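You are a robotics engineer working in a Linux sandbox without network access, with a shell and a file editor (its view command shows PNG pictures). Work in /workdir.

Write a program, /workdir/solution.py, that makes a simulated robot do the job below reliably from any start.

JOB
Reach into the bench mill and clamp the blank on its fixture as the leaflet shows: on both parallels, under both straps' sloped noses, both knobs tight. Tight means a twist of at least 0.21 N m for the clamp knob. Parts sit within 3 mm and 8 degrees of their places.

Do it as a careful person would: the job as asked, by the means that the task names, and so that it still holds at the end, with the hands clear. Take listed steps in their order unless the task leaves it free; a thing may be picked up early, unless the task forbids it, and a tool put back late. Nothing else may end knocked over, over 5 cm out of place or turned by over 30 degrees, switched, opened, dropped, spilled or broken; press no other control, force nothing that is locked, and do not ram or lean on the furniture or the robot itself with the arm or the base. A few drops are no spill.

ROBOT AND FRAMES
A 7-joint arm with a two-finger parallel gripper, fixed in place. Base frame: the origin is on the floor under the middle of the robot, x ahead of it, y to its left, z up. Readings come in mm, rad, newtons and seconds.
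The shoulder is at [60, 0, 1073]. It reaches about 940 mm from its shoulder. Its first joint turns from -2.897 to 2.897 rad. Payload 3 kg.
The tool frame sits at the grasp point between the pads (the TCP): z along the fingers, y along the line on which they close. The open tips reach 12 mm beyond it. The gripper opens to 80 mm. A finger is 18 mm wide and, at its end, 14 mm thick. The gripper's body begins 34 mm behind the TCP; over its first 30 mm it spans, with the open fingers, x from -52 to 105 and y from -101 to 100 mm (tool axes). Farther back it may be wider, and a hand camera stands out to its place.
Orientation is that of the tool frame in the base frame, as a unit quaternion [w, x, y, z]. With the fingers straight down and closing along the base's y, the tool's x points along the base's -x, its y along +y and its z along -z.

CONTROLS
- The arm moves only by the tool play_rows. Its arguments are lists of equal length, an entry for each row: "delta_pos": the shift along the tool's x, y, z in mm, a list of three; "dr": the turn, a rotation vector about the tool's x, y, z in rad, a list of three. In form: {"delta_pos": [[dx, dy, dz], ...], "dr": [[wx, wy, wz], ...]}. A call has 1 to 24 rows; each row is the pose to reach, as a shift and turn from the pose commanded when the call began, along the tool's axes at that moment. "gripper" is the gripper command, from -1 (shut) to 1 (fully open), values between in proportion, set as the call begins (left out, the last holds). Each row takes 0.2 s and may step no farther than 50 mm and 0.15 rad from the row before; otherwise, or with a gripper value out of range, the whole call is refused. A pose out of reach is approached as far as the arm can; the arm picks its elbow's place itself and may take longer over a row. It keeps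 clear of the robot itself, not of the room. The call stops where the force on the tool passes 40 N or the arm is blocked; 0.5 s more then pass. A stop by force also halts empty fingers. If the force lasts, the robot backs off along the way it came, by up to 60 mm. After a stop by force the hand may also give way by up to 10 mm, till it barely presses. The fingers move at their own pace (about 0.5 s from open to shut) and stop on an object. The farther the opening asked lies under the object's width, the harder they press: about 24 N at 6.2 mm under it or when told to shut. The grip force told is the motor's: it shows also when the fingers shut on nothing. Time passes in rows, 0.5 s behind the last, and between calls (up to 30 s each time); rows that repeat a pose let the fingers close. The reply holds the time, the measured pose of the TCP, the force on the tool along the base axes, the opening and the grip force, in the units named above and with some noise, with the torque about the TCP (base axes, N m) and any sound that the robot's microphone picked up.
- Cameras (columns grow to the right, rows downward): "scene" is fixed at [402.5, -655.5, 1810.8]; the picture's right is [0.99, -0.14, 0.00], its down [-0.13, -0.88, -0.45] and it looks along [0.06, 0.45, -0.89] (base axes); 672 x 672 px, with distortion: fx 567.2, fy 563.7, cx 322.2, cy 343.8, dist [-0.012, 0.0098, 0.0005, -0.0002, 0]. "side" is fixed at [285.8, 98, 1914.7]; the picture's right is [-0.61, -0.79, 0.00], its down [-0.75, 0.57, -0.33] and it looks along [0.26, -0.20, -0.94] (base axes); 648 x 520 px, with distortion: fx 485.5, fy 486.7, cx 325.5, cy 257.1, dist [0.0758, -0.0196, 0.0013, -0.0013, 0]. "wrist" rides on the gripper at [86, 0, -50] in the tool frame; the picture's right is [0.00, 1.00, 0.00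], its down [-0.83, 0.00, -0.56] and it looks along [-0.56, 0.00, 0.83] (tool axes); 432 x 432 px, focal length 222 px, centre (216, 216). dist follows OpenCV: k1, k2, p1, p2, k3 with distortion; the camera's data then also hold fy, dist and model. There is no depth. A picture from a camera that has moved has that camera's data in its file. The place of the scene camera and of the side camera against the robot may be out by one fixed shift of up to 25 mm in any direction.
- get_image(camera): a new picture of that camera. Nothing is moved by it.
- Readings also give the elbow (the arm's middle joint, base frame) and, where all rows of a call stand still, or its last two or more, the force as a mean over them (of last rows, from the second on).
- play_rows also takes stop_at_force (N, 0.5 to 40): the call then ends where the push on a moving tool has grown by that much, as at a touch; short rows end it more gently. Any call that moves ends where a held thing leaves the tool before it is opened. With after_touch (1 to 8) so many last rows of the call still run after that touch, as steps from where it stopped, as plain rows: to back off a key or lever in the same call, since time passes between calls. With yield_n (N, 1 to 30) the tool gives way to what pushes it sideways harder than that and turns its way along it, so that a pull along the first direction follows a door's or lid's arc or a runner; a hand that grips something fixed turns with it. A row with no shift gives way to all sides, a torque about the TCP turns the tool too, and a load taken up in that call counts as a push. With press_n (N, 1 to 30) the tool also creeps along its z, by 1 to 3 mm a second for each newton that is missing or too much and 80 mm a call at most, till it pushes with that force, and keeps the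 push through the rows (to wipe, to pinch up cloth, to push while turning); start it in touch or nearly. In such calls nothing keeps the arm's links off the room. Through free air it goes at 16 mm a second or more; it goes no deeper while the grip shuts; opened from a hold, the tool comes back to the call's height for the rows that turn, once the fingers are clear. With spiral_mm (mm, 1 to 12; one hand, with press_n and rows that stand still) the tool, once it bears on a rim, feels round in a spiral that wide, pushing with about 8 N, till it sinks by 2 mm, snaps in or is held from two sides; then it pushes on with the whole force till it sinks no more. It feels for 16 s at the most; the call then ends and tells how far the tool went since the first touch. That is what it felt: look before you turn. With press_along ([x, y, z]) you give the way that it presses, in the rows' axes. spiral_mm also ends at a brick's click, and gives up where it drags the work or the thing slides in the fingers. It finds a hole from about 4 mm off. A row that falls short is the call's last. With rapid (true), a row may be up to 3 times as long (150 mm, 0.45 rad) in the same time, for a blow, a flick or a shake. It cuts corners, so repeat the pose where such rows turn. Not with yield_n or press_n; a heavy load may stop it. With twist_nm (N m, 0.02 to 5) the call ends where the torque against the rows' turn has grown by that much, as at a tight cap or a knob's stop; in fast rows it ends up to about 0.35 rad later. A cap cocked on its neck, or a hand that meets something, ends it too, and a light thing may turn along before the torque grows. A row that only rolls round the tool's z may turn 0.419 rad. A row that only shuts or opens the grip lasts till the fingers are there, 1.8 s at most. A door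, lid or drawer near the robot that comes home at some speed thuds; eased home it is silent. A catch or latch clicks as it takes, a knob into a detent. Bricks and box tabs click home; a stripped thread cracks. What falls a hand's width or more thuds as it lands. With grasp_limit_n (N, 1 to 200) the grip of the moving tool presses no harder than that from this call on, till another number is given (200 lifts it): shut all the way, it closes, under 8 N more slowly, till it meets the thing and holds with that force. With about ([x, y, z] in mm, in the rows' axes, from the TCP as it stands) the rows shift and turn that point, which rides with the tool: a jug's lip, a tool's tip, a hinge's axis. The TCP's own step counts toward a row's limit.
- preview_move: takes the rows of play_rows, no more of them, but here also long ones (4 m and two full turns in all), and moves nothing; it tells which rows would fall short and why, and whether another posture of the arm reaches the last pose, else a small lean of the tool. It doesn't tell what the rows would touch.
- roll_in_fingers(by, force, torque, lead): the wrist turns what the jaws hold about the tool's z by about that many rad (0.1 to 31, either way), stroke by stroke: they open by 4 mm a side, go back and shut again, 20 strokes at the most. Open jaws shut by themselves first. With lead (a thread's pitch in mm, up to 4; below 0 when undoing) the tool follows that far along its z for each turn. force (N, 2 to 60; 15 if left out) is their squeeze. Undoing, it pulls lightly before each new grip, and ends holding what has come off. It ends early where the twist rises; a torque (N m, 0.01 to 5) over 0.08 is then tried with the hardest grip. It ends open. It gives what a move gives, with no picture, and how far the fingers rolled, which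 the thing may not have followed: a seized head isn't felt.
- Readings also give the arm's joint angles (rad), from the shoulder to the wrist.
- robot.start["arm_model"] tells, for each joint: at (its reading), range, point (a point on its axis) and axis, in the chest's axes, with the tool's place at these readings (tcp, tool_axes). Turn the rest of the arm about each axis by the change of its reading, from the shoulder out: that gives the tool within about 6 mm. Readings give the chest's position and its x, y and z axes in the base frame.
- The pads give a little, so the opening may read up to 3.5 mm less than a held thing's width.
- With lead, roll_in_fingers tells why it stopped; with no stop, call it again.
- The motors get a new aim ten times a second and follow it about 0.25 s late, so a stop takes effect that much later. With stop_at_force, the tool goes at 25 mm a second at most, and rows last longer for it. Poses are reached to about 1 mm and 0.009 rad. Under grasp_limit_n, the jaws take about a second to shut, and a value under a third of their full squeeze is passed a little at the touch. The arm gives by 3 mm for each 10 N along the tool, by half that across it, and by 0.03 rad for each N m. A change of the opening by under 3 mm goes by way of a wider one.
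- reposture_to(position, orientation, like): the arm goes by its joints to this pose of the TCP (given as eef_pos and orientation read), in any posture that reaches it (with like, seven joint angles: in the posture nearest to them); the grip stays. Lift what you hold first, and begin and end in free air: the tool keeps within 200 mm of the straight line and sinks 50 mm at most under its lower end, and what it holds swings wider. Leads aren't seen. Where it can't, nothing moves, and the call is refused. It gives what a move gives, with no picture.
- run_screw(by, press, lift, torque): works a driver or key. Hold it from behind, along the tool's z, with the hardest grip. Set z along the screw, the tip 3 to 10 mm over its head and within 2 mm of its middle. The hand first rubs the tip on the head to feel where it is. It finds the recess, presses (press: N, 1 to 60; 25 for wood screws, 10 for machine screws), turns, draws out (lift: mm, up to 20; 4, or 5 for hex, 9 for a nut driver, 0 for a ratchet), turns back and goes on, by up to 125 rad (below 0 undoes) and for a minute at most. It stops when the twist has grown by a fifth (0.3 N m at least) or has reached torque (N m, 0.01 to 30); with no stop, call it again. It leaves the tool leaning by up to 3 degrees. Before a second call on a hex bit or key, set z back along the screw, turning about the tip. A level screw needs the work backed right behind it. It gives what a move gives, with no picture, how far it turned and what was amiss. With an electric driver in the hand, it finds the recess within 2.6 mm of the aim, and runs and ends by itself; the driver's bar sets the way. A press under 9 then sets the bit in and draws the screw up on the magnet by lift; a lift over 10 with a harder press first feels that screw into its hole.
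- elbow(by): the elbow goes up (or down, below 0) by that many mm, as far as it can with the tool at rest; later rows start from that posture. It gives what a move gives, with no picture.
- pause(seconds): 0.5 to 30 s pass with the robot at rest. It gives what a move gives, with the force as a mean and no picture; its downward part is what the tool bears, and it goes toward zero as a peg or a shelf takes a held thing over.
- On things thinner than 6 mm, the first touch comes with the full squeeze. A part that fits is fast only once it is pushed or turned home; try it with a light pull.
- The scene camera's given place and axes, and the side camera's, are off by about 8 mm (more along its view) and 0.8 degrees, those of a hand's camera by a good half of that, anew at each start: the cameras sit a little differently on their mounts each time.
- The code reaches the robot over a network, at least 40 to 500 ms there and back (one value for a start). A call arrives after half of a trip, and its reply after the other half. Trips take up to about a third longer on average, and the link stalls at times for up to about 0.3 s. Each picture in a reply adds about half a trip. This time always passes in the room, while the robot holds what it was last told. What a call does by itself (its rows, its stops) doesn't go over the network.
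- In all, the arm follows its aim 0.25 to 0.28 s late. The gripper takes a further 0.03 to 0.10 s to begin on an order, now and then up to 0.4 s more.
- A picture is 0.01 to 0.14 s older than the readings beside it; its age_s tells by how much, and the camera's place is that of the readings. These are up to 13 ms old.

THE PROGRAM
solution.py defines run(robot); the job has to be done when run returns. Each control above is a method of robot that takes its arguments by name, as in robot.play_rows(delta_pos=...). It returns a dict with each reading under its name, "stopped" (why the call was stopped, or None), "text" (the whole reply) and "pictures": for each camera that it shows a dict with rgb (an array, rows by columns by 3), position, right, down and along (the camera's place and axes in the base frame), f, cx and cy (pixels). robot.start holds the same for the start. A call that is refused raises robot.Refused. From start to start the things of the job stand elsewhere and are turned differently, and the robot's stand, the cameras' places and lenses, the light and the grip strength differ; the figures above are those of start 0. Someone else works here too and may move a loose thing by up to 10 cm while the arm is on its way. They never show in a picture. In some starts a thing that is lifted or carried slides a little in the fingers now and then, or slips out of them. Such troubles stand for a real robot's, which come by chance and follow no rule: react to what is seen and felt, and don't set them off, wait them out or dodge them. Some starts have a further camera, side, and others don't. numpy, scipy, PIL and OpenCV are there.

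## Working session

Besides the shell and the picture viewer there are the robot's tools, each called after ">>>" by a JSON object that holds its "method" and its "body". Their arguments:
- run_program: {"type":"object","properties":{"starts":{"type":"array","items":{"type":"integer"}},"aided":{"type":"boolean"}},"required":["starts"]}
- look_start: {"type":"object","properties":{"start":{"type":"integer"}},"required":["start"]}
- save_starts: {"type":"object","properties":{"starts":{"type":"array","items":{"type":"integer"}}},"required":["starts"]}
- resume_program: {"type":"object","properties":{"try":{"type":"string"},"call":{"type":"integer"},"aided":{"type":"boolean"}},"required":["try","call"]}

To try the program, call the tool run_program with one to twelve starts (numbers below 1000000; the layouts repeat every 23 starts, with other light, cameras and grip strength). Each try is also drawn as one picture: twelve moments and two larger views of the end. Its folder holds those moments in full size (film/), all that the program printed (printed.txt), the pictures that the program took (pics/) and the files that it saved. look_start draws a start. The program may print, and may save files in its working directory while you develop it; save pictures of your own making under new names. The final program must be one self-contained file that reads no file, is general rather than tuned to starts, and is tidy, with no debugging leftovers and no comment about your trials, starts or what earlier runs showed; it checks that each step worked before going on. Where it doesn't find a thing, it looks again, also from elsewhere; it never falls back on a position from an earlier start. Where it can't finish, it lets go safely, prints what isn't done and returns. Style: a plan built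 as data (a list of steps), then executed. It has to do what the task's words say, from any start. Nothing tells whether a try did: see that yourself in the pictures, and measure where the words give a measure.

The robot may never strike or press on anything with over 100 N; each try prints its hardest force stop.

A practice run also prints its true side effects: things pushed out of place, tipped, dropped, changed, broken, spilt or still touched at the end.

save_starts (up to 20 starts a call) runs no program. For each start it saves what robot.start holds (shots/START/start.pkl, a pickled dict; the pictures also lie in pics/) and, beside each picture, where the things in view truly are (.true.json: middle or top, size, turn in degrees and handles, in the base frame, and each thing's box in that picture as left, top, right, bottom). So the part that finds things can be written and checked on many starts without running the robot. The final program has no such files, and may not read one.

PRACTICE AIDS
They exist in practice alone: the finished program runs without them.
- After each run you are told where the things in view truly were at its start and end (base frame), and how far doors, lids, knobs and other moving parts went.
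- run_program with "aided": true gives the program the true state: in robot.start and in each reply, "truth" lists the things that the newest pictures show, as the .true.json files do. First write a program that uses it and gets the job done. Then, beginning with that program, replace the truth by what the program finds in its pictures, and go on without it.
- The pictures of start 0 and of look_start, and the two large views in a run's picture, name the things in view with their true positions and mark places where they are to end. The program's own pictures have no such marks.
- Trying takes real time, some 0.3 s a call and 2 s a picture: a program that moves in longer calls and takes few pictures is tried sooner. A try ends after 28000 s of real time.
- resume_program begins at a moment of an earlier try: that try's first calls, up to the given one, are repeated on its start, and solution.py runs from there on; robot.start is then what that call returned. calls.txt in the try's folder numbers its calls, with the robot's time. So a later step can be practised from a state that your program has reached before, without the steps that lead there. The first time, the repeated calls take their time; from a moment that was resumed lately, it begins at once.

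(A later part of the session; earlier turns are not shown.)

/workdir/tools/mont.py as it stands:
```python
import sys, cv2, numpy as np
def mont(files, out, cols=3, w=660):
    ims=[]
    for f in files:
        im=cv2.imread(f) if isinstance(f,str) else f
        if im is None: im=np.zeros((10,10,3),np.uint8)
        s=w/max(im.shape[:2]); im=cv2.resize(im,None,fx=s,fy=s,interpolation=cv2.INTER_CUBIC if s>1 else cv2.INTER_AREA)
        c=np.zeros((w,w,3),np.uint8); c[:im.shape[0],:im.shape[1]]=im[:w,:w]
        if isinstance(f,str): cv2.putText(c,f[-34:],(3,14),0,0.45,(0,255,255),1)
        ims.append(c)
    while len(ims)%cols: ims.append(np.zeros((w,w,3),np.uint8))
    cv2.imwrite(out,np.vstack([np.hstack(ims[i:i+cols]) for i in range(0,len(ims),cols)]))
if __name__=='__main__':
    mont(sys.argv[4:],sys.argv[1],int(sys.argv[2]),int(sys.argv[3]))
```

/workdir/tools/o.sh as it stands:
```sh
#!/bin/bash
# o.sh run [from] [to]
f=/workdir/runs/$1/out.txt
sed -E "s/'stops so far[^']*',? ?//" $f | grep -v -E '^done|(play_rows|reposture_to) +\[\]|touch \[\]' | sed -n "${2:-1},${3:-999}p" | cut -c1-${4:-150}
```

```bash
cd /workdir; cat src/f_plan.py
```

```text
# ------------------------------------------------------------------------------------- choosing moves

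PAD = lattice(np.linspace(-7.5, 7.5, 6), [0], np.linspace(-6.5, 10.5, 7))
SHUT_TIPS = lattice((-9, 9), (-14, 14), [12])
HOVER = 70.0
HAND_MARGIN, ARM_MARGIN = 2.0, 8.0
LETTING_GO = 3.0
SEATS = {PARALLEL: [pose((x, 0, 5), QUARTER * Z) for x in (POCKET_X, -POCKET_X)],
         BLANK: [pose((0, 0, 28), QUARTER * Z)],
         STRAP: [pose((0, side * STUD_Y, 46), -side * QUARTER * Z) for side in (1, -1)],
         KNOB: [pose((0, side * STUD_Y, 65)) for side in (1, -1)]}
OPEN_BENCH = lattice(range(-160, 81, 40), [side * y for y in range(280, 501, 40) for side in (1, -1)], [BENCH])


@dataclass
class Grasps:
    """Ways to hold a part or press on it: the tool's poses in the part's frame, and what goes with each."""
    holds: np.ndarray
    widths: np.ndarray
    openings: np.ndarray
    pads: np.ndarray
    costs: np.ndarray

    def __len__(self):
        return len(self.costs)

    def __getitem__(self, which):
        return Grasps(*(column[which] for column in vars(self).values()))

    def by_cost(self):
        return self[np.argsort(self.costs, kind="stable")[:np.isfinite(self.costs).sum()]]


@dataclass
class Move:
    """The next thing to do with a part: "seat" it, or "carry" or "drag" it to a handier place."""
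    way: str
    part: Part
    grasp: Grasps
    goal: np.ndarray
    cost: float
    away: Callable
    slack: float = 0.0

    @property
    def tool(self):
        return self.part.frame @ self.grasp.holds


def on_stud(part, seat):
    """Whether a part is a knob that sits on this seat's stud, tight or not."""
    offset = part.centre - seat[:3, 3]
    return part.kind is KNOB and part.upright and np.hypot(*offset[:2]) < 4 and -3 < offset[2] < 12


def length_heading(kind, frames):
    """The heading of a part's length; for a knob on its side, of its axis."""
    level = abs(frames[..., 2:3, 2]) > 0.9 if kind is KNOB else abs(frames[..., 2:3, 0]) < 0.7
    lengthwise = np.where(level, frames[..., :2, 0], frames[..., :2, 2])
    return np.arctan2(lengthwise[..., 1], lengthwise[..., 0])


def heading_of(tools):
    """The hand's heading, counted so that the last joint's stop lies where the count wraps."""
    return (np.arctan2(-tools[..., 0, 1], tools[..., 1, 1]) + 2.3) % (2 * np.pi)


def grasps_on(part, pitches=np.arange(-9, 7) * 0.125, offsets=(0, 3, 6, 10, 16, 24, 31), rises=(-9, -6, -4, -2, 0, 2, 5)):
    """The ways to close the pads on two sides of a part, the plainest first."""
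    kind, axes = part.kind, part.frame[:3, :3].T
    across = np.vstack([axes, -axes])
    if kind is KNOB:
        level = unit(np.cross(axes[2], Z + 0.01 * X))
        across = Rotation.from_rotvec(np.outer(np.arange(24) * np.pi / 12, axes[2])).apply(level)
        offsets = [offset for offset in offsets if offset < (7 if part.upright else 11)]
    if kind is STRAP and part.upright:
        across = across[[1, 4]]
    across = across[abs(across[:, 2]) < 0.6]
    ahead = unit(np.cross(across, Z))
    sides = pose(np.tile(part.centre, (len(across), 1)))
    sides[:, :3, :3] = np.stack([ahead, across, np.cross(ahead, across)], 2)
    spans = apply_each(inverse(sides) @ part.frame, kind.corners)
    side, pitch, offset, rise = lattice(range(len(sides)), pitches, np.union1d(offsets, np.negative(offsets)), rises).T
    side = side.astype(int)
    holds = inverse(part.frame) @ sides[side] @ hand_pose(np.c_[offset, 0 * rise, spans[side, :, 2].max(1) + rise], 0, pitch)
    widths = np.ptp(spans[..., 1], axis=1).round()[side]
    sunk = (widths / 2 - 1.5)[:, None, None] * holds[:, None, :3, 1]
    pads = np.min([(distance(apply_each(holds, PAD) + way * sunk, kind.solids[:1]) < 0).mean(1) for way in (1, -1)], 0)
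    costs = 10 * abs(pitch) + 10 * abs(across[side, 2]) + 0.25 * abs(offset) + 22 * (0.8 - pads).clip(0) + 5.0 * (widths > 55)
    usable = np.flatnonzero((widths < 77) & (pads > 0.18))
    usable = usable[gaps(holds[usable], HAND_BODY, kind.solids[:1], 3) > 2]
    both = np.r_[usable, usable[widths[usable] < 70]]
    narrow = np.arange(len(both)) >= len(usable)
    openings = np.minimum(widths[both] + np.where(narrow, 5, 14), 80)
    return Grasps(holds[both], widths[both], openings, pads[both], costs[both] + 2.0 * narrow).by_cost()


def setting_down(kind, grasps):
    """For each grasp the best way to put the part on a level: a cost, the quarter turns that it will
    still lack to be upright, and its pose over the origin, along x, as it is let go."""
    pitch, roll = np.vstack([lattice(np.arange(-18, 13) * 0.0625, [0]), lattice([0], (-0.55, 0.55))]).T
    tools = hand_pose((0, 0, 0), 0, pitch, roll)[:, None]
    frames = tools @ inverse(grasps.holds)
    upward = frames[..., 2, :3]
    tilt = np.arccos(np.clip(abs(upward[..., 2]) if kind.colour == "steel" else upward[..., 2], -1, 1))
    lacking = np.where(tilt < kind.settles, 0, np.round(tilt / QUARTER))
    lean = np.maximum(abs(tilt - lacking * QUARTER), 0 if kind is KNOB else abs(upward[..., 0]))
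    lowest = (upward @ kind.corners.T).min(-1)
    drop = (lowest + frames[..., 2, 3] - (tools[..., 2, :3] @ hand_points(0).T).min(-1) + 2).clip(0)
    costs = 100 * lacking + 20 * lean + 2 * drop + (3 * abs(pitch) + 30 * abs(roll))[:, None]
    costs[(lean > kind.settles) | (drop > 8)] = np.inf
    best = costs.argmin(0), np.arange(len(grasps))
    frames = frames[best]
    frames[:, :3, 3] = np.outer((drop - lowest)[best], Z)
    return costs[best], lacking[best], about(Z, -length_heading(kind, frames)) @ frames


def next_grasps(kind, rest):
    """A few grasps that take a part on from a way of lying: to its seat, or else toward upright."""
    part = Part(kind, shifted(rest, -apply(rest, kind.corners)[:, 2].min() * Z))
    if part.upright:
        grasps = grasps_on(part, [0] if kind is KNOB else [0, 0.25, -0.25], [0], [0])
        return grasps[(grasps.widths < 55) & (grasps.openings > grasps.widths + 9)][::4 if kind is KNOB else 1]
    grasps = grasps_on(part)
    grasps = grasps[((part.frame[2] @ grasps.holds)[:, 3:] + (part.frame[2, :3] @ grasps.holds[:, :3, :3]) @ hand_points(0).T).min(1) > 2]
    grasps = replace(grasps, costs=grasps.costs + setting_down(kind, grasps)[0]).by_cost()[:6]
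    return replace(grasps, costs=grasps.costs - grasps.costs[:1])


def presses_on(part):
    """The ways to set the shut fingertips on a lying part's top, the plainest first."""
    length, corners = length_heading(part.kind, part.frame), apply(part.frame, part.kind.corners) - part.centre
    spots = apply(about(Z, length), lattice((0, 12, -12, 24, -24, 32, -32), (0, 16, -16), [corners[:, 2].max()]))
    around = (part.centre + spots - 0.5 * Z)[:, None] + 5 * direction(length + np.arange(4) * QUARTER)
    spots = spots[(distance(apply(inverse(part.frame), around), part.kind.solids[:1]).max(1) < 0) | ~spots[:, :2].any(1)]
    heading, pitch, roll = lattice(np.arange(24) * np.pi / 12, np.arange(-6, 5) * 0.19, (0, 0.2, -0.2, 0.4, -0.4)).T
    tools = hand_pose((0, 0, 0), heading, pitch, roll)
    tips = apply_each(tools, SHUT_TIPS)
    bearing = np.exp(tips[..., 2:].min(1, keepdims=True) - tips[..., 2:])
    touch = (tips * bearing).sum(1) / bearing.sum(1)
    holds = np.concatenate([inverse(part.frame) @ pose(part.centre + spot - touch) @ tools for spot in spots])
    costs = 6 * abs(pitch) + 20 * abs(roll) + 4.0 * (pitch * roll != 0)
    costs = np.add.outer(0.15 * np.linalg.norm(spots[:, :2], axis=1), costs * (3 if part.kind is KNOB else 1)).ravel()
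    return Grasps(holds, *np.zeros((3, len(costs))), costs).by_cost()


def backed_off(tools, length=HOVER):
    """The tool's poses drawn back, halfway between straight up and against the fingers' direction."""
    return pose(length * unit(Z - tools[..., :3, 2])) @ tools


def raised(tools, length=HOVER):
    return pose(length * Z) @ tools


def along_wall(tools, length=HOVER):
    """The tool's poses drawn up and toward the mill's front, and a little away from its side."""
    return pose(length * unit(Z - X + 0.25 * Y * np.sign(tools[..., 1:2, 3]))) @ tools


def way_out(part):
    """How the hand comes to a part and leaves with it: among the fixture's pins, straight up."""
    return raised if (abs(part.centre[:2]) < (50, 100)).all() else backed_off


class Planner:
    """Finds moves, in the mill's frame, that the arm can make without touching anything."""

    def __init__(self, chain, mill):
        self.chain, self.mill = chain, mill
        self.leaflet = ROOM_FOR_LEAFLET

    @property
    def furniture(self):
        return MILL_BODY + FIXTURE_BODY + [BACK_OF_BENCH, self.leaflet]

    def arm_room(self, tools):
        """The gap between the arm and the furniture, or less where a joint is near its limit."""
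        if not len(tools):
            return np.empty(0)
        postures, room = self.chain.solve(self.mill @ tools)
        return np.minimum(arm_gaps(self.chain, self.mill, postures, self.furniture + [BENCH_TOP]), ARM_MARGIN + 200 * (room - JOINT_ROOM))

    def tightness(self, tools, openings, others, away=backed_off, slack=0.0):
        """A cost for coming to and leaving each pose with little room; infinite where it can't be done."""
        hand, arm = np.full((2, len(tools)), 60.0)
        openings = np.broadcast_to(openings, len(tools))
        for length in (0, HOVER, 25):
            for opening in np.unique(openings):
                some = (openings == opening) & (hand >= HAND_MARGIN) & (arm >= ARM_MARGIN)
                poses, points = away(tools[some], length), hand_points(opening)
                above_bench = (poses[:, 2, :3] @ points.T).min(1) + poses[:, 2, 3] - BENCH
                room = np.minimum(gaps(poses, points, self.furniture + others, 6) + slack, 3 * (above_bench + slack) - 3.5)
                hand[some] = np.minimum(hand[some], room)
            some = (hand >= HAND_MARGIN) & (arm >= ARM_MARGIN) & (length != 25)
            arm[some] = np.minimum(arm[some], self.arm_room(away(tools[some], length)) + 4 * slack)
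        return np.where((hand >= HAND_MARGIN) & (arm >= ARM_MARGIN), (6 - hand).clip(0) + 0.2 * (25 - arm).clip(0), np.inf)

    def possible(self, grasps, part, others, enough):
        """The best of the grasps that can be taken on the part where it lies, with their tightness."""
        costs = np.full(len(grasps), np.inf)
        for start in range(0, len(grasps), 200):
            some = grasps[start:start + 200]
            costs[start:start + 200] = some.costs + self.tightness(part.frame @ some.holds, some.openings, others, way_out(part))
            if (costs < some.costs[-1] + 4).sum() >= enough:
                break
        return replace(grasps, costs=costs).by_cost()[:enough]

    def costs_at(self, frames, grasps, others, away=backed_off, slack=0.0):
        """A table of what each grasp costs with the part at each pose."""
        tools = (frames[:, None] @ grasps.holds).reshape(-1, 4, 4)
        costs = self.tightness(tools, np.tile(grasps.openings, len(frames)), others, away, slack)
        return costs.reshape(len(frames), len(grasps)) + grasps.costs

    def seating(self, part, grasps, seats, others):
        """For each grasp the cost of seating the part with it, and the part's pose in the handiest seat."""
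        frames = np.array([seat @ twin for seat in seats for twin in part.kind.twins])
        turns = heading_of(frames[:, None] @ grasps.holds) - heading_of(part.frame @ grasps.holds)
        letting_go = replace(grasps, openings=np.minimum(grasps.widths + 2 * LETTING_GO, 80))
        costs = self.costs_at(frames, letting_go, others, raised) + abs(turns)
        costs += np.repeat(3.0 * np.arange(len(seats)), len(part.kind.twins))[:, None]
        return costs.min(0), frames[costs.argmin(0)]

    def seat_moves(self, part, seats, others):
        """Take the part where it lies and put it in one of the seats."""
        if not part.upright:
            return []
        grasps = grasps_on(part, [0], [0]) if part.kind is KNOB else grasps_on(part, np.arange(-6, 7) * 0.125, (0, 5, 10, 16))
        grasps = self.possible(grasps[grasps.pads > 0.3], part, others, 4 if part.kind is KNOB else 40)
        costs, goals = self.seating(part, grasps, [seat for seat in seats if on_stud(part, seat)] or seats, others)
        return [Move("seat", part, grasps[index], goals[index], costs[index], way_out(part))
                for index in np.argsort(costs)[:3] if np.isfinite(costs[index])]

    def free(self, kind, frames, others, margin):
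        """Whether the part would lie on the bench with this margin all round, at each pose."""
        on_bench = distance(apply_each(frames, kind.corners) * (1, 1, 0) + (BENCH - 15) * Z, [BENCH_TOP]).max(1) < -min(margin, 12)
        return on_bench & (gaps(frames, kind.points, self.furniture + others, margin + 1) >= margin)

    def carry_moves(self, part, others):
        """Take the part any way it can be taken, and set it down more upright or in a handier place."""
        kind, grasps = part.kind, grasps_on(part)
        grasps = replace(grasps, costs=grasps.costs + setting_down(kind, grasps)[0]).by_cost()
        grasps = self.possible(grasps, part, others, 12)
        if not len(grasps):
            return []
        _, lacking, poses = setting_down(kind, grasps)
        rest = kind.rests[0] if lacking[0] == 0 else kind.rests[-1] if lacking[0] == 2 else kind.rests[1]
        if kind is STRAP and lacking[0] == 1 and poses[0, 2, 1] < 0:
            rest = kind.rests[2]
        following = next_grasps(kind, rest)
        spots = OPEN_BENCH[np.argsort(np.linalg.norm(OPEN_BENCH - part.centre, axis=1))]
        for some in np.array_split(spots, 6):
            places = (pose(some)[:, None] @ about(Z, np.arange(12) * np.pi / 6)).reshape(-1, 4, 4)
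            places = places[self.free(kind, places @ rest, others, 25)]
            costs = 0.02 * np.linalg.norm(places[:, :3, 3] - part.centre, axis=1) + 0.03 * (-100 - places[:, 0, 3]).clip(0)
            costs += 2 * self.costs_at(places @ rest, following, others).min(1, initial=np.inf)
            best = np.argsort(costs)[:min(np.isfinite(costs).sum(), 40)]
            putting = replace(grasps, holds=poses @ grasps.holds)
            table = self.costs_at(places[best], putting, others) + costs[best, None]
            table += abs(heading_of(places[best, None] @ putting.holds) - heading_of(part.frame @ grasps.holds))
            if np.isfinite(table).any():
                return [Move("carry", part, grasps[index], places[best[table[:, index].argmin()]] @ poses[index], table[:, index].min(), way_out(part))
                        for index in np.argsort(table.min(0))[:3] if np.isfinite(table[:, index]).any()]
        return []

    def leaning_press(self, part, others, opening):
        """The roomiest way that a random search finds to set one corner of a finger on a part's top."""
        top = apply(part.frame, part.kind.corners)[:, 2].max()
        tips = lattice((-9, 9), (-14 - opening / 2, 14 + opening / 2), [12])

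        def tools_at(touches):
            corners = tips @ touches[:, :3, :3].transpose(0, 2, 1)
            lowest = corners[np.arange(len(corners)), corners[..., 2].argmin(1)]
            return pose((top - touches[:, 2, 3:]) * Z - lowest) @ touches

        def room(touches):
            tools, under = tools_at(touches), touches[:, :3, 3] * (1, 1, 0) + (top - 5) * Z
            found = gaps(tools, hand_points(opening), self.furniture + others + [BENCH_TOP], 4)
            found = np.minimum(found, -0.5 - distance(apply(inverse(part.frame), under), part.kind.solids[:1]))
            near = found > -3
            found[near] = np.minimum(found[near], self.arm_room(tools[near]) / 4)
            return np.where(near, found, found - 40)

        random = np.random.default_rng(0)
        spots = apply(part.frame, random.uniform(-0.9, 0.9, (30000, 3)) * part.kind.half)
        touches = pose(spots, Rotation.random(len(spots), random).as_rotvec())
        best = evolve(touches[touches[:, 2, 2] < -0.2], room, np.geomspace(5, 0.4, 14), 1500, random)[:1]
        return Grasps(inverse(part.frame) @ tools_at(best), np.zeros(1), np.full(1, opening), np.zeros(1), np.zeros(1)), room(best)[0]

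    def far_drag_moves(self, part, others):
        """Draw out a part that lies where no plain pose of the hand gets at it."""
        presses = sorted((self.leaning_press(part, others, opening) for opening in (0, 80)), key=lambda press: -press[1])
        return [move for press, room in presses if room > -1.5 for move in
                self.drags(part, press, others, raised if part.in_mill else along_wall, max(HAND_MARGIN + 0.3 - room, 0))]

    def drag_moves(self, part, others):
        return self.drags(part, self.possible(presses_on(part), part, others, 30), others, way_out(part))

    def drags(self, part, presses, others, away, slack=0.0):
        """Slide the part along, under the fingertips, to where it can be taken or toward there."""
        ways, lengths = direction(length_heading(part.kind, part.frame) + np.arange(24) * np.pi / 12), np.arange(1, 15) * 20.0
        ways = np.vstack([ways, -X, Y, -Y])
        lie, start_gap = direction(length_heading(part.kind, part.frame)), gaps(part.frame, part.kind.points, self.furniture + others, 8)[0]
        tipping = np.linalg.norm(np.cross(ways, lie), axis=1) ** 2 * (10 if part.kind is PARALLEL and part.upright else 0)
        trial = next_grasps(part.kind, part.frame)
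        costs, moves = np.tile(presses.costs, (len(ways), 1)) + tipping[:, None], []
        for length in lengths:
            goals = pose(length * ways) @ part.frame
            going = np.isfinite(costs).any(1) & self.free(part.kind, goals, others, min(start_gap - 1, 7))
            going &= self.free(part.kind, pose(-10 * ways) @ goals, others, min(start_gap - 1, 7))
            costs[~going] = np.inf
            if not going.any() or (moves and min(move.cost for move in moves) < 40 + 0.06 * length + presses.costs[0]):
                break
            costs[going] = np.maximum(costs[going], self.costs_at(goals[going], presses, others, away, slack) + tipping[going, None])
            going = np.flatnonzero(np.isfinite(costs).any(1))
            after = self.costs_at(goals[going], trial, others).min(1, initial=np.inf)
            remote = np.linalg.norm(abs(goals[going, :2, 3] + 110 * X[:2]) - (0, 350), axis=1)
            after += 0.15 * (-130 - goals[going, 0, 3]).clip(0)
            for way, rest in zip(going, np.minimum(after, 30 + 0.3 * remote)):
                moves.append(Move("drag", part, presses[costs[way].argmin()], goals[way], 40 + 0.06 * length + costs[way].min() + rest, away, slack))
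        return sorted(moves, key=lambda move: move.cost)[:6]

    def moves(self, wanted, seats, parts):
        """The moves that bring one of the wanted parts nearer to a seat, the most promising first."""
        def others(part):
            return [other.solid() for other in parts if other is not part]

        for find in (lambda part: self.seat_moves(part, seats, others(part)),
                     lambda part: self.carry_moves(part, others(part)),
                     lambda part: self.drag_moves(part, others(part)),
                     lambda part: self.far_drag_moves(part, others(part))):
            yield from sorted((move for part in wanted for move in find(part)), key=lambda move: move.cost)
```

```bash
cd /workdir; cat src/h_sight.py; cat tools/db.py; cat tools/logwrap.py
```

```text
# ----------------------------------------------------------------------------- keeping track of parts

ON_BENCH = box((-230, 320), (-700, 700), (BENCH - 10, 0))
SURVEY_OF_BENCH = [[hand_pose((x, side * y, z), side * heading, pitch) for x, y, z, heading, pitch in views]
                   for views in ([(-100, 260, 200, 0, 0), (-130, 250, 160, 0.3, 0.1), (-170, 250, 130, 0.4, 0.2)],
                                 [(-100, 400, 110, 0, 0), (-100, 340, 110, 0.4, 0.1), (-130, 290, 110, 0.7, 0.2)],
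                                 [(-170, 130, 110, QUARTER, -0.2), (-170, 60, 110, 0.8, -0.2)],
                                 [(20, 340, 60, 0, 0.2), (-40, 330, 60, 0.2, 0.3), (-120, 300, 60, 0.3, 0.4)])
                   for side in (1, -1)]
SURVEY_OF_TRAY = [[hand_pose((x, side * y, z), side * heading, pitch) for x, y, z, heading, pitch in views]
                  for views in ([(-120, 110, 150, 0.3, 0), (-120, 70, 150, 0.3, 0), (-130, 50, 180, 0, 0)],
                                [(40, 60, 130, 0.5, 0.3), (20, 40, 150, 0.4, 0.3), (0, 20, 170, 0.2, 0.3)])
                  for side in (1, -1)]
INSIDE_MILL = (-140, -194, -48), (220, 195, 90)
ABOVE_BENCH = (-220, -600, BENCH + 3), (260, 600, BENCH + 55)
CLEARLY_SEEN = 0.52
EDGE_STAGES = [(5, False), (3, False), *FINE_STAGES]


def lies_in(part, seat):
    """Whether the ends of a part's axes are where the seat has them."""
    ends = np.diag(part.kind.half)[[2] if part.kind is KNOB else [0, 2]]
    ends = np.vstack([ends, -ends])
    return np.linalg.norm(apply(part.twin_nearest(seat), ends) - apply(seat, ends), axis=1).max() < 3.4


class Sight(Cell):
    """Knows where the parts are."""

    def free_seats(self, kind):
        return [seat for seat in SEATS[kind] if not any(part.kind is kind and apart(part.frame, seat)[0] < 8 for part in self.seated)]

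    def lying(self, kind):
        return [part for part in self.loose if part.kind is kind]

    def missing(self, kind):
        return len(self.free_seats(kind)) > len(self.lying(kind))

    def in_view(self, picture, part):
        """The share of a part that the picture would show."""
        points = apply(part.frame, part.kind.points)
        seen = picture.holds(picture.project(apply(self.mill, points))) & ~picture.behind_fingers(apply(self.mill, points))
        return np.mean(seen & ~hidden(apply(inverse(self.mill), picture.eye()), points, MILL_BODY + [self.leaflet]))

    def observe(self, picture):
        """Bring the list of parts on the bench up to date with a picture."""
        found = find_parts(picture, self.mill, MILL_BODY + [BACK_OF_BENCH, self.leaflet], ON_BENCH)
        found = [part for part in found if self.in_view(picture, part) > 0.6]
        for old in self.loose:
            if not old.in_mill and self.in_view(picture, old) > 0.6:
                start = self.mill @ old.frame
                frame, share = fit_part([picture], old.kind, start, pose(start[:3, 3]), ON_A_LEVEL, EDGE_STAGES)
                if share > max([0.5] + [part.share + 0.15 for part in found if part.near(old)]):
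                    found = [part for part in found if not part.near(old)] + [Part(old.kind, inverse(self.mill) @ frame, share)]
        kept = [old for old in self.loose if old.in_mill or self.in_view(picture, old) < 0.95]
        for part in found:
            part.range = np.linalg.norm(apply(self.mill, part.centre) - picture.eye()) / self.in_view(picture, part) ** 2
            better = [old for old in self.loose if part.near(old) and old.range < 0.6 * part.range
                      and np.linalg.norm(old.centre - part.centre) < 5]
            kept = (better or [part])[:1] + [old for old in kept if not part.near(old)]
        kept.sort(key=lambda part: not part.in_mill)
        self.loose = [part for kind in KINDS for part in [part for part in kept if part.kind is kind][:len(self.free_seats(kind))]]

    def look_from(self, views):
        """A picture from the first of these views that the arm can get to."""
        for goal in self.reachable(self.mill @ views)[:6]:
            if self.route(goal):
                self.travel(goal)
                return self.arm.look()
        return None

    def close_look(self, part, taken):
        """A near picture of a part, from a side that the pictures taken show least."""
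        heading, pitch, back, aside = lattice(np.arange(12) * np.pi / 6, (-0.6, -0.3, 0, 0.3), (70, 100, 140), (0, 50, -50)).T
        tools = hand_pose(part.centre, heading, pitch) @ pose(np.c_[0 * back, aside, -back])
        eyes = (tools @ CAMERA_IN_TOOL)[:, :3, 3]
        sights = unit(eyes - part.centre)
        costs = 0.003 * back + 0.001 * abs(aside) + 0.08 * abs(heading_of(tools) - heading_of(self.hand))
        costs += np.max([0 * back, *(sights @ unit(apply(inverse(self.mill), other.eye()) - part.centre) for other in taken)], 0).clip(0.4)
        corners = part.centre + 0.7 * (apply(part.frame, part.kind.points[::8]) - part.centre)
        costs += 2 * np.any([behind(eyes, corners, planes) for planes in self.furniture + self.others(part)], 0).mean(1)
        return self.look_from(tools[np.argsort(costs)[:200]])

    def survey(self):
        """Picture the empty mill; find the leaflet's stand, and the parts in front of the mill and on both sides."""
        self.first_views += filter(None, map(self.look_from, SURVEY_OF_TRAY))
        self.observe(self.first_views[0])
        for views in SURVEY_OF_BENCH[1::-1]:
            picture = self.look_from(views)
            if picture is not None and views is SURVEY_OF_BENCH[0]:
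                self.leaflet = find_leaflet(picture, self.mill, self.leaflet)
            if picture is not None:
                self.observe(picture)

    def inspect(self, part, near, far=(), may_be_seated=True):
        """Look at a part from near, from two sides. Note it as seated, as lying where it is seen, or not at all."""
        self.loose.append(part)
        for _ in range(2 - len(near)):
            near = near + list(filter(None, [self.close_look(part, near)]))
        self.loose.remove(part)
        before, part = part, pin_down([*near, *far], self.mill, part)
        print("   seen", describe(inverse(before.frame) @ part.frame), round(part.share, 2))
        seats = [seat for seat in self.free_seats(part.kind) if may_be_seated and lies_in(part, seat)]
        if part.share > CLEARLY_SEEN:
            (self.seated if seats else self.loose).append(part)
        if not seats: print("   NOT SEATED", describe(part.frame))

    def locate(self, kind, clues, region, solids):
        """Find a part that lies any way at all from clues: pictures, each with its evidence of such a part."""
        for picture, evidence in clues:
            for part in self.loose + self.seated:
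                if part.kind.colour == kind.colour or kind.colour == "steel":
                    outline = filled(picture.project(apply(self.mill @ part.frame, 1.15 * part.kind.corners)), evidence.shape)
                    evidence[(cv2.dilate(outline, np.ones((9, 9))) > 0) & (evidence > 0)] = 0
        part, pictures = find_fallen(clues, self.mill, kind, region, solids)
        if part is not None:
            print("   rough", describe(part.frame))
            self.inspect(part, [], pictures[:2], kind is not KNOB)

    def search_mill(self, kind):
        """Take the first pictures of the mill again, and look for a part where they have changed."""
        clues = []
        for before in self.first_views:
            picture = self.look_from((inverse(self.mill) @ before.tool)[None])
            if picture is not None:
                evidence = changes(picture, before, self.mill[2, 3] - 20) if kind.colour == "steel" else picture.likeness[kind.colour]
                clues.append((picture, 2 * evidence - 1))
        self.locate(kind, clues, INSIDE_MILL, MILL_BODY[:2] + MILL_BODY[4:6] + FIXTURE_BODY[:2])

    def search_bench(self, kind):
        """Look at the bench from one place after another, the nearest first."""
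        clues, solids = [], MILL_BODY + [BACK_OF_BENCH, self.leaflet]
        for views in sorted(SURVEY_OF_BENCH, key=lambda views: apart(views[0], self.hand)[0]):
            picture = self.look_from(views)
            if picture is not None:
                self.observe(picture)
                if not self.missing(kind):
                    return
                clues.append((picture, colour_evidence(picture, self.mill, kind.colour, solids, ON_BENCH)))
        self.locate(kind, clues, ABOVE_BENCH, solids + [BENCH_TOP])

    def search(self, kind):
        """Look for the missing parts of a kind, first where the hand is."""
        x, y, _ = self.hand[:3, 3]
        self.arm.grip(80)
        for place in (self.search_mill, self.search_bench)[::1 if x > -160 and abs(y) < 215 else -1]:
            if self.missing(kind):
                place(kind)

    def look_again(self, part):
        """See what has become of a part that may have moved."""
        if part.in_mill:
            self.loose.remove(part)
        else:
            self.observe(self.arm.look())

    def find_again(self, part):
        """The part as a new picture shows it, in the turn nearest to the known one; None if it has gone."""
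        if part.in_mill:
            return part
        self.observe(self.arm.look())
        for again in self.lying(part.kind):
            frame = again.twin_nearest(part.frame)
            gap, angle = apart(frame, part.frame)
            if gap < 12 and angle < 0.25:
                again.frame = frame
                return again
        return None


import sys, glob, json, pickle, re, numpy as np
sys.path.insert(0,'/workdir/tools')
import sol
from sol import *
def rundir(s): return sorted(glob.glob(f'/workdir/runs/00[678]_start{s}'))[0]
def mill_of(s):
    t=open(rundir(s)+'/printed.txt').read()
    m=re.search(r'MILL (\[.*?\]) (\S+) (\[.*?\])',t)
    return pose(eval(m[1]),float(m[2])*Z), np.array(eval(m[3]))
EXTRA={2:[('clamp strap',[483,91,747],178)],15:[('clamp knob',[547,268,752],161)],17:[('clamp knob',[896,302,752],-122)],19:[('clamp knob',[643,418,752],20)]}
def truth(s):
    out={}
    for f in glob.glob(f'/workdir/shots/{s}/pics/*.true.json'):
        for t in json.load(open(f))['things']: out[(t['name'],tuple(t['centre']))]=(t['name'],t['centre'],t['yaw'])
    return sorted(list(out.values())+EXTRA.get(s,[]))
def pictures(path,mount):
    """wrist pictures of a logged run"""
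    log=pickle.load(open(path+'/log.pkl','rb')); out=[]; last=None
    for i,(name,kw,r) in enumerate(log):
        if not isinstance(r,dict): continue
        if 'eef_pos' in r: last=r
        if name=='get_image' and kw['camera']=='wrist':
            p=Picture(r['pictures']['wrist'],np.array(last['eef_pos']),mount,last['width'],white_balance(log[0][2]['pictures']['wrist'])); p.call=i; out.append(p)
    return out
def tri(obs,M):
    A=np.zeros((3,3));b=np.zeros(3)
    for p,px in obs:
        C=inverse(M)@p.camera(); d=C[:3,:3]@np.r_[(np.array(px)-p.centre)/p.focal,1]; d/=np.linalg.norm(d); N=np.eye(3)-np.outer(d,d); A+=N; b+=N@C[:3,3]
    return np.linalg.solve(A,b)
def run_mill(path):
    m=re.search(r'MILL (\[.*?\]) (\S+) (\[.*?\])',open(path+'/printed.txt').read())
    return pose(eval(m[1]),float(m[2])*Z), np.array(eval(m[3]))
def big(p,k=2): return cv2.resize(np.ascontiguousarray(p.rgb[...,::-1]).astype(np.uint8),None,fx=k,fy=k,interpolation=cv2.INTER_CUBIC)
def wire(im,p,pts,k=2,col=(0,255,255),closed=False):
    pts=np.asarray(pts,float)
    if closed: pts=np.vstack([pts,pts[:1]])
    for a,b in zip(pts[:-1],pts[1:]):
        L=np.linspace(a,b,30); C=p.camera(); L=L[(L-C[:3,3])@C[:3,2]>10]
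        if len(L)>1: cv2.polylines(im,[np.round(((p.project(L)+0.5)*k-0.5)*16).astype(np.int32)],False,col,1,cv2.LINE_AA,4)
np.set_printoptions(suppress=True,linewidth=200,precision=2)
class Dummy:
    class Refused(Exception): pass
    def __init__(self,start): self.start=start
def load(run): return pickle.load(open(f'/workdir/runs/{run}/log.pkl','rb'))
def restore(run,call=None,log=None):
    """the job as it stood just before this call"""
    import os
    log=log or load(run); call=len(log) if call is None else call
    j=Job(Dummy(log[0][2])); f=f'/workdir/runs/{run}/states.pkl'
    if os.path.exists(f):
        st=pickle.load(open(f,'rb'))[call]; P=lambda ps:[Part(KINDS[k],*r) for k,*r in ps]
        j.mill,j.leaflet,j.load,j.loose,j.seated=st['mill'],st['leaflet'],st['load'],P(st['loose']),P(st['seated']); j.arm.mount[:]=st['mount']
    else:
        m=re.search(r'fixture at \[(.*?)\], turned (\S+)',open(f'/workdir/runs/{run}/out.txt').read()); j.mill=pose([float(v) for v in m[1].split()],np.radians(float(m[2]))*Z)
        j.leaflet=pickle.load(open('/workdir/tools/leaflets.pkl','rb'))[int(run.split('start')[1])%23]
        j.log=log; ps=[pic_at(j,i) for i,l in enumerate(log) if l[0]=='get_image'][:7]; pl=np.r_[j.mill[:3,3],turn_of(j.mill)[2]]; fit_fixture(ps,[search_fixture(p,pl,14,.015) for p in ps],j.arm.mount)
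    j.arm.note([r for _,_,r in log[:call] if isinstance(r,dict) and 'eef_pos' in r][-1]); j.log=log
    return j
def pic_at(j,i):
    last=[r for _,_,r in j.log[:i] if isinstance(r,dict) and 'eef_pos' in r][-1]
    return Picture(j.log[i][2]['pictures']['wrist'],np.array(last['eef_pos']),j.arm.mount,last['width'],j.arm.gains)
def things(j,i,name=''):
    T=j.log[i][2]['truth']; T=T['things'] if isinstance(T,dict) else T
    return [(t['name'],apply(inverse(j.mill),t['centre']).round(1).tolist(),round(t['yaw']-np.degrees(turn_of(j.mill)[2])),t.get('tilt')) for t in T if name in t['name']]
def hp(T):
    h=np.arctan2(-T[0,1],T[1,1]); return f'{T[:3,3].round()} h{np.degrees(h):.0f} p{np.arcsin(T[:3,2]@direction(h)):.2f} r{np.arcsin(T[2,1]):.2f}'
def quat_pose(p,q): w,*v=q; return pose(p,Rotation.from_quat([*v,w]).as_rotvec())
def draw_part(im,p,kind,frame,k=2,col=(0,255,255),dots=True):
    e=kind.seen_edges(frame,p.eye(),False); pts=apply(frame,e[:,:3]); px=p.project(pts)[~p.behind_fingers(pts)]
    for x,y in (px+0.5)*k-0.5: cv2.circle(im,(int(round(x)),int(round(y))),1,col,-1)
import pickle as _pickle
_out = []
_print = print
def print(*a):
    _out.append(' '.join(str(x) for x in a))
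np.set_printoptions(suppress=True, linewidth=200)
_jobs, _states = [], {}
_init = Job.__init__
def _new(self, robot):
    _init(self, robot); _jobs.append(self)
Job.__init__ = _new
def _snap(i):
    for j in _jobs[:1]:
        P = lambda ps: [(KINDS.index(p.kind), p.frame.copy(), p.share, p.range) for p in ps]
        _states[i] = dict(mill=j.mill, leaflet=j.leaflet, load=j.load, loose=P(j.loose), seated=P(j.seated), mount=j.arm.mount.copy(), line=len(_out))
class _Logged:
    def __init__(self, robot):
        self._r = robot; self.start = robot.start; self.Refused = robot.Refused; self.log = [('start', {}, robot.start)]
    def __getattr__(self, name):
        f = getattr(self._r, name)
        def call(**kw):
            _snap(len(self.log))
            try:
                r = f(**kw)
            except self.Refused as e:
                print('   REFUSED', name, e); self.log.append((name, kw, e.args)); raise
            self.log.append((name, kw, r))
            extra = [l for l in r['text'].split('\n') if not l.startswith('stopped in row') and l.split(':')[0] not in ('stops so far','stopped',"joints allow a turn about the tool's z of",'truth','t','eef_pos','orientation','wrist_force','ft_torque','width','grasp_force','joint angles','elbow','chest position','chest axes','taken','mean force')]
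            if extra or (r['stopped'] and 'as much as was asked' not in r['stopped']): print('   #%d' % (len(self.log) - 1), name, (r['stopped'] or '').replace('the force on the tool changed by as much as was asked','touch').split(';')[0], extra or '')
            return r
        return call
_run = run
def run(robot):
    robot = _Logged(robot)
    try:
        _run(robot)
    finally:
        open('out.txt', 'w').write('\n'.join(_out) + '\n'); _print(_out[-1][:150])
        _snap(len(robot.log)); _pickle.dump(_states, open('states.pkl', 'wb'))
        _pickle.dump(robot.log, open('log.pkl', 'wb'))
```

```bash
cd /workdir; for s in 47 ; do echo == $s; tools/o.sh 018_start$s | grep -v -E "gripped|brought|rolled|roll_in|refined|dragged|touched|alikes" | head -90; done
```

```text
== 47
fixture at [520.3 400.3 840.8], turned 0.0 degrees, from 7 views
carry parallel [-161.  119.  -88.] [-160. -280.  -88.] 52 w 76.0 t 59.7
   lowered [-0.7  0.2  0.7] [ 0.1 -0.1  0.1] [0.0, 0.4, -1.1]
seat parallel [-160. -280.  -88.] [17.  0.  5.] 8 w 12.0 t 109.5
   #63 play_rows  ['heard: thud']
   LOST parallel after 5.5 at [-150. -282.   90.]
a parallel slipped out of the fingers
carry parallel [ -62. -254.  -94.] [-120. -360.  -94.] 123 w 24.0 t 137.5
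   lowered [-1.2 14.  -0.4] [-0.1  0.  -0.2] [0.3, 0.2, -1.8]
carry parallel [-116. -364.  -94.] [ -80. -400.  -87.] 42 w 76.0 t 165.8
   not there
carry parallel [-113. -361.  -94.] [ -80. -400.  -87.] 42 w 76.0 t 183.7
   not there
carry parallel [-113. -362.  -94.] [ -80. -400.  -87.] 44 w 76.0 t 203.0
   not there
carry parallel [-113. -362.  -94.] [ -80. -400.  -87.] 44 w 76.0 t 222.0
   not there
carry parallel [-112. -363.  -94.] [ -80. -400.  -87.] 44 w 76.0 t 238.8
   not there
drag parallel [-113. -361.  -94.] [-114. -381.  -94.] 44 w 0.0 t 257.0
   not there
drag parallel [-113. -362.  -94.] [-115. -381.  -94.] 44 w 0.0 t 272.2
   not there
drag parallel [-35. 266. -88.] [-88. 295. -88.] 67 w 0.0 t 286.7
drag parallel [-43. 272. -94.] [-86. 313. -94.] 95 w 0.0 t 326.7
carry parallel [-85. 314. -94.] [ -40. -320.  -94.] 131 w 24.0 t 347.4
   lowered [0.2 0.1 0.7] [ 0.2  0.2 -0.3] [0.5, 0.1, 0.4]
carry parallel [ -40. -319.  -94.] [ -40. -320.  -87.] 43 w 76.0 t 422.8
   lowered [ 0.2 -0.1  0.8] [-0.  -0.2 -0.1] [0.5, -0.7, 1.0]
seat parallel [ -38. -321.  -88.] [17.  0.  5.] 5 w 12.0 t 458.4
   LOST parallel after 2.2 at [ -39. -321.   -9.]
a parallel slipped out of the fingers
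carry parallel [-113. -361.  -94.] [ -80. -320.  -87.] 45 w 76.0 t 492.9
   not there
carry parallel [ -21. -324.  -94.] [ -40. -360.  -87.] 50 w 76.0 t 511.0
   lowered [-0.5 -0.7 -0.1] [-0.1 -0.1 -0.2] [0.0, 0.7, 0.0]
seat parallel [ -40. -361.  -88.] [17.  0.  5.] 5 w 12.0 t 558.0
   lowered [-0.4  0.1  8.3] [-0.1  0.  -0.1] [-0.3, -0.9, -2.6]
   #269 play_rows stopped in row 3: it sank and bears again, or is held from two sides ['the tool went since the first touch: [-0.6, 0.1, -6.9]']
   spiral [-1.   0.3  0.3] [-0.3  0.2  0. ] [-0.3, -0.3, 0.2]
   seen [-0.3 -0.6 -0.9] [-2.3 -0.3 -0.1] 0.67
carry parallel [-117. -366.  -94.] [ -80. -400.  -87.] 42 w 76.0 t 609.3
   not there
drag parallel [-113. -361.  -94.] [-121. -343.  -94.] 44 w 0.0 t 640.8
carry parallel [-118. -343.  -94.] [ -80. -360.  -87.] 48 w 76.0 t 665.8
   not there
carry parallel [-121. -342.  -94.] [ -80. -400.  -87.] 48 w 76.0 t 690.9
   not there
carry parallel [-120. -343.  -94.] [ -80. -400.  -87.] 48 w 76.0 t 719.3
   not there
carry parallel [-118. -346.  -94.] [ -80. -400.  -87.] 48 w 76.0 t 751.0
   not there
stopped: a parallel could not be seated; not done: both parallels in their pockets; the blank on the parallels; both straps on their studs, noses on t
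```

```bash
cd /workdir/tools; cat calls.py pic.py; export OMP_NUM_THREADS=1 OPENBLAS_NUM_THREADS=1; timeout 100 python3 calls.py 018_start47 60 110 | cut -c1-170
```

```text
from db import *
def show(path,a,b):
    log=pickle.load(open(path+'/log.pkl','rb'))
    m=re.search(r'fixture at \[(.*?)\], turned (\S+)',open(path+'/out.txt').read()); M=pose([float(v) for v in m[1].split()],np.radians(float(m[2]))*Z)
    for i,(n,kw,r) in enumerate(log):
        if not a<=i<=b: continue
        if not isinstance(r,dict): print(i,n,r); continue
        o={k:v for k,v in kw.items() if k not in('delta_pos','dr','position','orientation','like','press_along')}
        s=''
        if 'eef_pos' in r:
            w,*v=r['orientation']; T=inverse(M)@pose(r['eef_pos'],Rotation.from_quat([*v,w]).as_rotvec()); h=np.arctan2(-T[0,1],T[1,1])
            s=f"t{r['t']} {T[:3,3].round(1)} h{np.degrees(h):.0f} p{np.arcsin(T[:3,2]@direction(h)):.2f} F{(np.array(r['wrist_force'])@M[:3,:3]).round(1)} T{(np.array(r['ft_torque'])@M[:3,:3]).round(2)} w{r['width']}"
        print(i,n[:9],len(kw.get('dr',[])) or '',o or '',s,(r['stopped'] or '')[:45])
if __name__=='__main__': show(glob.glob('/workdir/runs/'+sys.argv[1]+'*')[0],int(sys.argv[2]),int(sys.argv[3]))
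"""pic.py out cols width run:call ... : montage of the wrist pictures taken at (or last before) these calls"""
import sys,pickle,cv2,numpy as np
from mont import mont
logs={};ims=[]
for a in sys.argv[4:]:
    if ':' in a: run,c=a.split(':')
    else: c=a
    log=logs.setdefault(run,None) or pickle.load(open(f'/workdir/runs/{run}/log.pkl','rb')); logs={run:log}
    i=int(c) if int(c)>=0 else len(log)+int(c)
    while not(log[i][0]=='get_image'): i-=1
    im=np.ascontiguousarray(list(log[i][2]['pictures'].values())[0]['rgb'][...,2::-1]); cv2.putText(im,f'{run}:{i}',(3,12),0,.4,(0,255,255)); ims.append(im)
mont(ims,'/workdir/view/'+sys.argv[1],int(sys.argv[2]),int(sys.argv[3]))
60 play_rows 10 {'stop_at_force': 4.0} t127.4 [-159.8 -281.   -77.7] h90 p-0.00 F[0.2 0.1 0.1] T[ 0.    0.01 -0.01] w26.3 
61 play_rows 3 {'gripper': -1.0} t129.1 [-160.  -281.1  -77.7] h90 p-0.00 F[0.3 0.1 0.4] T[0.03 0.02 0.03] w11.8 
62 play_rows 7  t131.3 [-160.5 -282.    -6.8] h90 p-0.00 F[ 0.5 -0.2 -1.7] T[-0.02 -0.02 -0.03] w11.8 
63 play_rows 5  t134.6 [-150.1 -281.9   89.6] h89 p0.00 F[-0.1  0.1 -0.1] T[0.   0.03 0.  ] w0.1 
64 play_rows 3 {'gripper': -0.35} t136.3 [-150.1 -281.8   89.5] h89 p0.00 F[-0.4  0.5  1.1] T[ 0.02 -0.03  0.  ] w26.0 
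65 play_rows 2  t137.5 [-150.1 -281.8   89.5] h89 p0.00 F[0.  0.5 0.4] T[-0.01 -0.01  0.05] w26.0 
66 get_image  {'camera': 'wrist'}  
67 play_rows 3 {'gripper': -0.050000000000000044} t143.0 [-150.1 -281.8   89.5] h89 p0.00 F[-0.3 -0.5  0.5] T[0.01 0.01 0.01] w37.9 
68 play_rows 5  t145.8 [ -63.1 -269.4  -13.5] h86 p0.12 F[ 0.2  0.9 -0.1] T[-0.02 -0.03  0.  ] w37.9 
69 reposture   t147.0 [ -62.9 -268.5  -13.5] h86 p0.12 F[ 0.1  0.1 -0.4] T[ 0.03 -0.02 -0.01] w37.9 
70 get_image  {'camera': 'wrist'}  
71 play_rows 3  t150.2 [ -64.1 -265.9  -48.2] h87 p0.12 F[0.1 0.2 1.4] T[-0.05 -0.01  0.02] w37.9 
72 play_rows 10 {'stop_at_force': 4.0} t153.1 [ -62.7 -264.8  -82.8] h87 p0.12 F[-0.1 -0.1 -0.1] T[-0.01  0.03 -0.01] w37.9 
73 play_rows 3 {'gripper': -1.0} t154.7 [ -62.7 -264.8  -82.8] h87 p0.12 F[-0.1 -0.4  0.8] T[-0.03 -0.02  0.01] w23.7 
74 play_rows 7  t156.9 [ -62.2 -268.9  -12.5] h87 p0.12 F[-0.6 -0.4 -0.6] T[-0.04  0.01  0.01] w24.0 
75 play_rows 6  t159.0 [-112.9 -370.2  -38.3] h120 p0.13 F[-0.7 -0.7 -1.1] T[ 0.   -0.02 -0.03] w23.8 
76 get_image  {'camera': 'wrist'}  
77 play_rows 3  t161.0 [-112.8 -371.1  -64.4] h120 p0.19 F[-0.8 -0.1 -1.2] T[-0.03 -0.02  0.01] w23.8 
78 play_rows 5 {'stop_at_force': 4.0} t162.4 [-114.  -370.8  -67.9] h120 p0.19 F[ 0.3  0.2 -1.8] T[ 0.   -0.04  0.02] w23.8 stopped in row 3: the force on the tool chang
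79 play_rows 3 {'gripper': -0.050000000000000044} t164.2 [-113.7 -370.8  -67.6] h120 p0.19 F[-0.5  0.5 -0.3] T[-0.01 -0.03  0.02] w37.8 
80 play_rows 4  t165.8 [-110.8 -377.     3.1] h120 p0.19 F[-0.8  0.6 -0.2] T[ 0.02  0.02 -0.01] w37.8 
81 get_image  {'camera': 'wrist'}  
82 play_rows 3 {'gripper': 1.0} t170.9 [-110.7 -377.     3. ] h120 p0.18 F[ 0.   0.1 -0.4] T[ 0.05 -0.01 -0.02] w79.9 
83 play_rows 14  t174.7 [-135.6 -374.   -14.6] h30 p0.50 F[-0.2 -0.1 -0.5] T[0.   0.02 0.03] w79.9 
84 get_image  {'camera': 'wrist'}  
85 play_rows 3 {'gripper': 1.0} t178.0 [-135.6 -374.   -14.7] h30 p0.50 F[0.1 0.9 0.7] T[-0.04 -0.02 -0.02] w79.9 
86 play_rows 16  t182.1 [-100.3 -399.7  109.8] h-0 p-0.00 F[-0.1  0.9  1. ] T[0.03 0.01 0.02] w79.9 
87 reposture   t183.7 [ -99.6 -400.5  109.7] h0 p-0.00 F[ 0.8 -0.9 -0.1] T[ 0.01 -0.02  0.  ] w79.9 
88 get_image  {'camera': 'wrist'}  
89 play_rows 3 {'gripper': 1.0} t188.4 [ -99.6 -400.5  109.9] h0 p-0.00 F[ 0.7 -0.2 -0.6] T[ 0.   -0.03 -0.01] w79.9 
90 play_rows 16  t192.5 [-133.1 -371.   -15.7] h26 p0.50 F[1.5 0.1 0.1] T[ 0.    0.02 -0.04] w79.9 
91 reposture   t194.3 [-133.6 -371.9  -15.6] h26 p0.50 F[ 0.7 -0.4  0.4] T[-0.01  0.    0.01] w79.9 
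92 get_image  {'camera': 'wrist'}  
93 play_rows 3 {'gripper': 1.0} t197.4 [-133.6 -371.8  -15.6] h26 p0.50 F[-0.2 -0.3  0.2] T[ 0.02 -0.01  0.  ] w79.9 
94 play_rows 16  t201.5 [ -99.2 -401.1  111.1] h-0 p0.00 F[0.3 0.3 1.2] T[0.   0.   0.04] w79.9 
95 reposture   t203.0 [-100.2 -400.4  109.9] h-0 p0.00 F[ 0.4  1.  -0.1] T[-0.01  0.01 -0.03] w79.9 
96 get_image  {'camera': 'wrist'}  
97 play_rows 3 {'gripper': 1.0} t207.3 [-100.1 -400.5  110. ] h-0 p0.00 F[-0.2 -0.2  0. ] T[ 0.04 -0.02  0.  ] w79.9 
98 play_rows 16  t211.4 [-131.2 -371.4  -14. ] h25 p0.50 F[-0.3  0.2 -0.3] T[-0.03  0.04  0.  ] w79.9 
99 reposture   t213.1 [-131.4 -370.5  -15.5] h25 p0.50 F[ 0.4 -0.5  1.1] T[0.02 0.01 0.  ] w79.9 
100 get_image  {'camera': 'wrist'}  
101 play_rows 3 {'gripper': 1.0} t216.3 [-131.4 -370.5  -15.5] h25 p0.50 F[-0.2 -0.1 -0.3] T[0.   0.01 0.  ] w79.9 
102 play_rows 17  t220.7 [ -99.8 -400.6  110.2] h-0 p0.00 F[0.2 0.3 0. ] T[-0.03 -0.02 -0.02] w79.9 
103 reposture   t222.0 [ -99.6 -400.3  110.2] h0 p0.00 F[-0.4 -1.  -0.9] T[-0.01  0.01  0.  ] w79.9 
104 get_image  {'camera': 'wrist'}  
105 play_rows 3 {'gripper': 1.0} t226.4 [ -99.6 -400.2  110.2] h0 p0.00 F[0.  0.3 0.8] T[0.01 0.04 0.  ] w79.9 
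106 play_rows 15  t230.3 [-134.6 -371.7  -15.3] h25 p0.37 F[-0.1 -0.3  0.3] T[0.01 0.03 0.01] w79.9 
107 reposture   t232.0 [-133.4 -371.6  -14.2] h25 p0.37 F[-1.   0.6 -0.7] T[-0.01 -0.01 -0.04] w79.9 
108 get_image  {'camera': 'wrist'}  
109 play_rows 3 {'gripper': 1.0} t234.8 [-133.5 -371.6  -14.3] h25 p0.37 F[0.2 0.6 0.1] T[0.02 0.   0.02] w79.9 
110 play_rows 15  t238.8 [ -98.9 -400.2  110.5] h-0 p0.00 F[-0.6 -0.1  0.9] T[-0.01  0.01  0.01] w79.9 
```

```bash
cd /workdir/tools; export OMP_NUM_THREADS=1 OPENBLAS_NUM_THREADS=1; timeout 100 python3 pic.py ../view/a.png 3 432 018_start47:66 70 76 81 84 88
```

```text
(no output)
```

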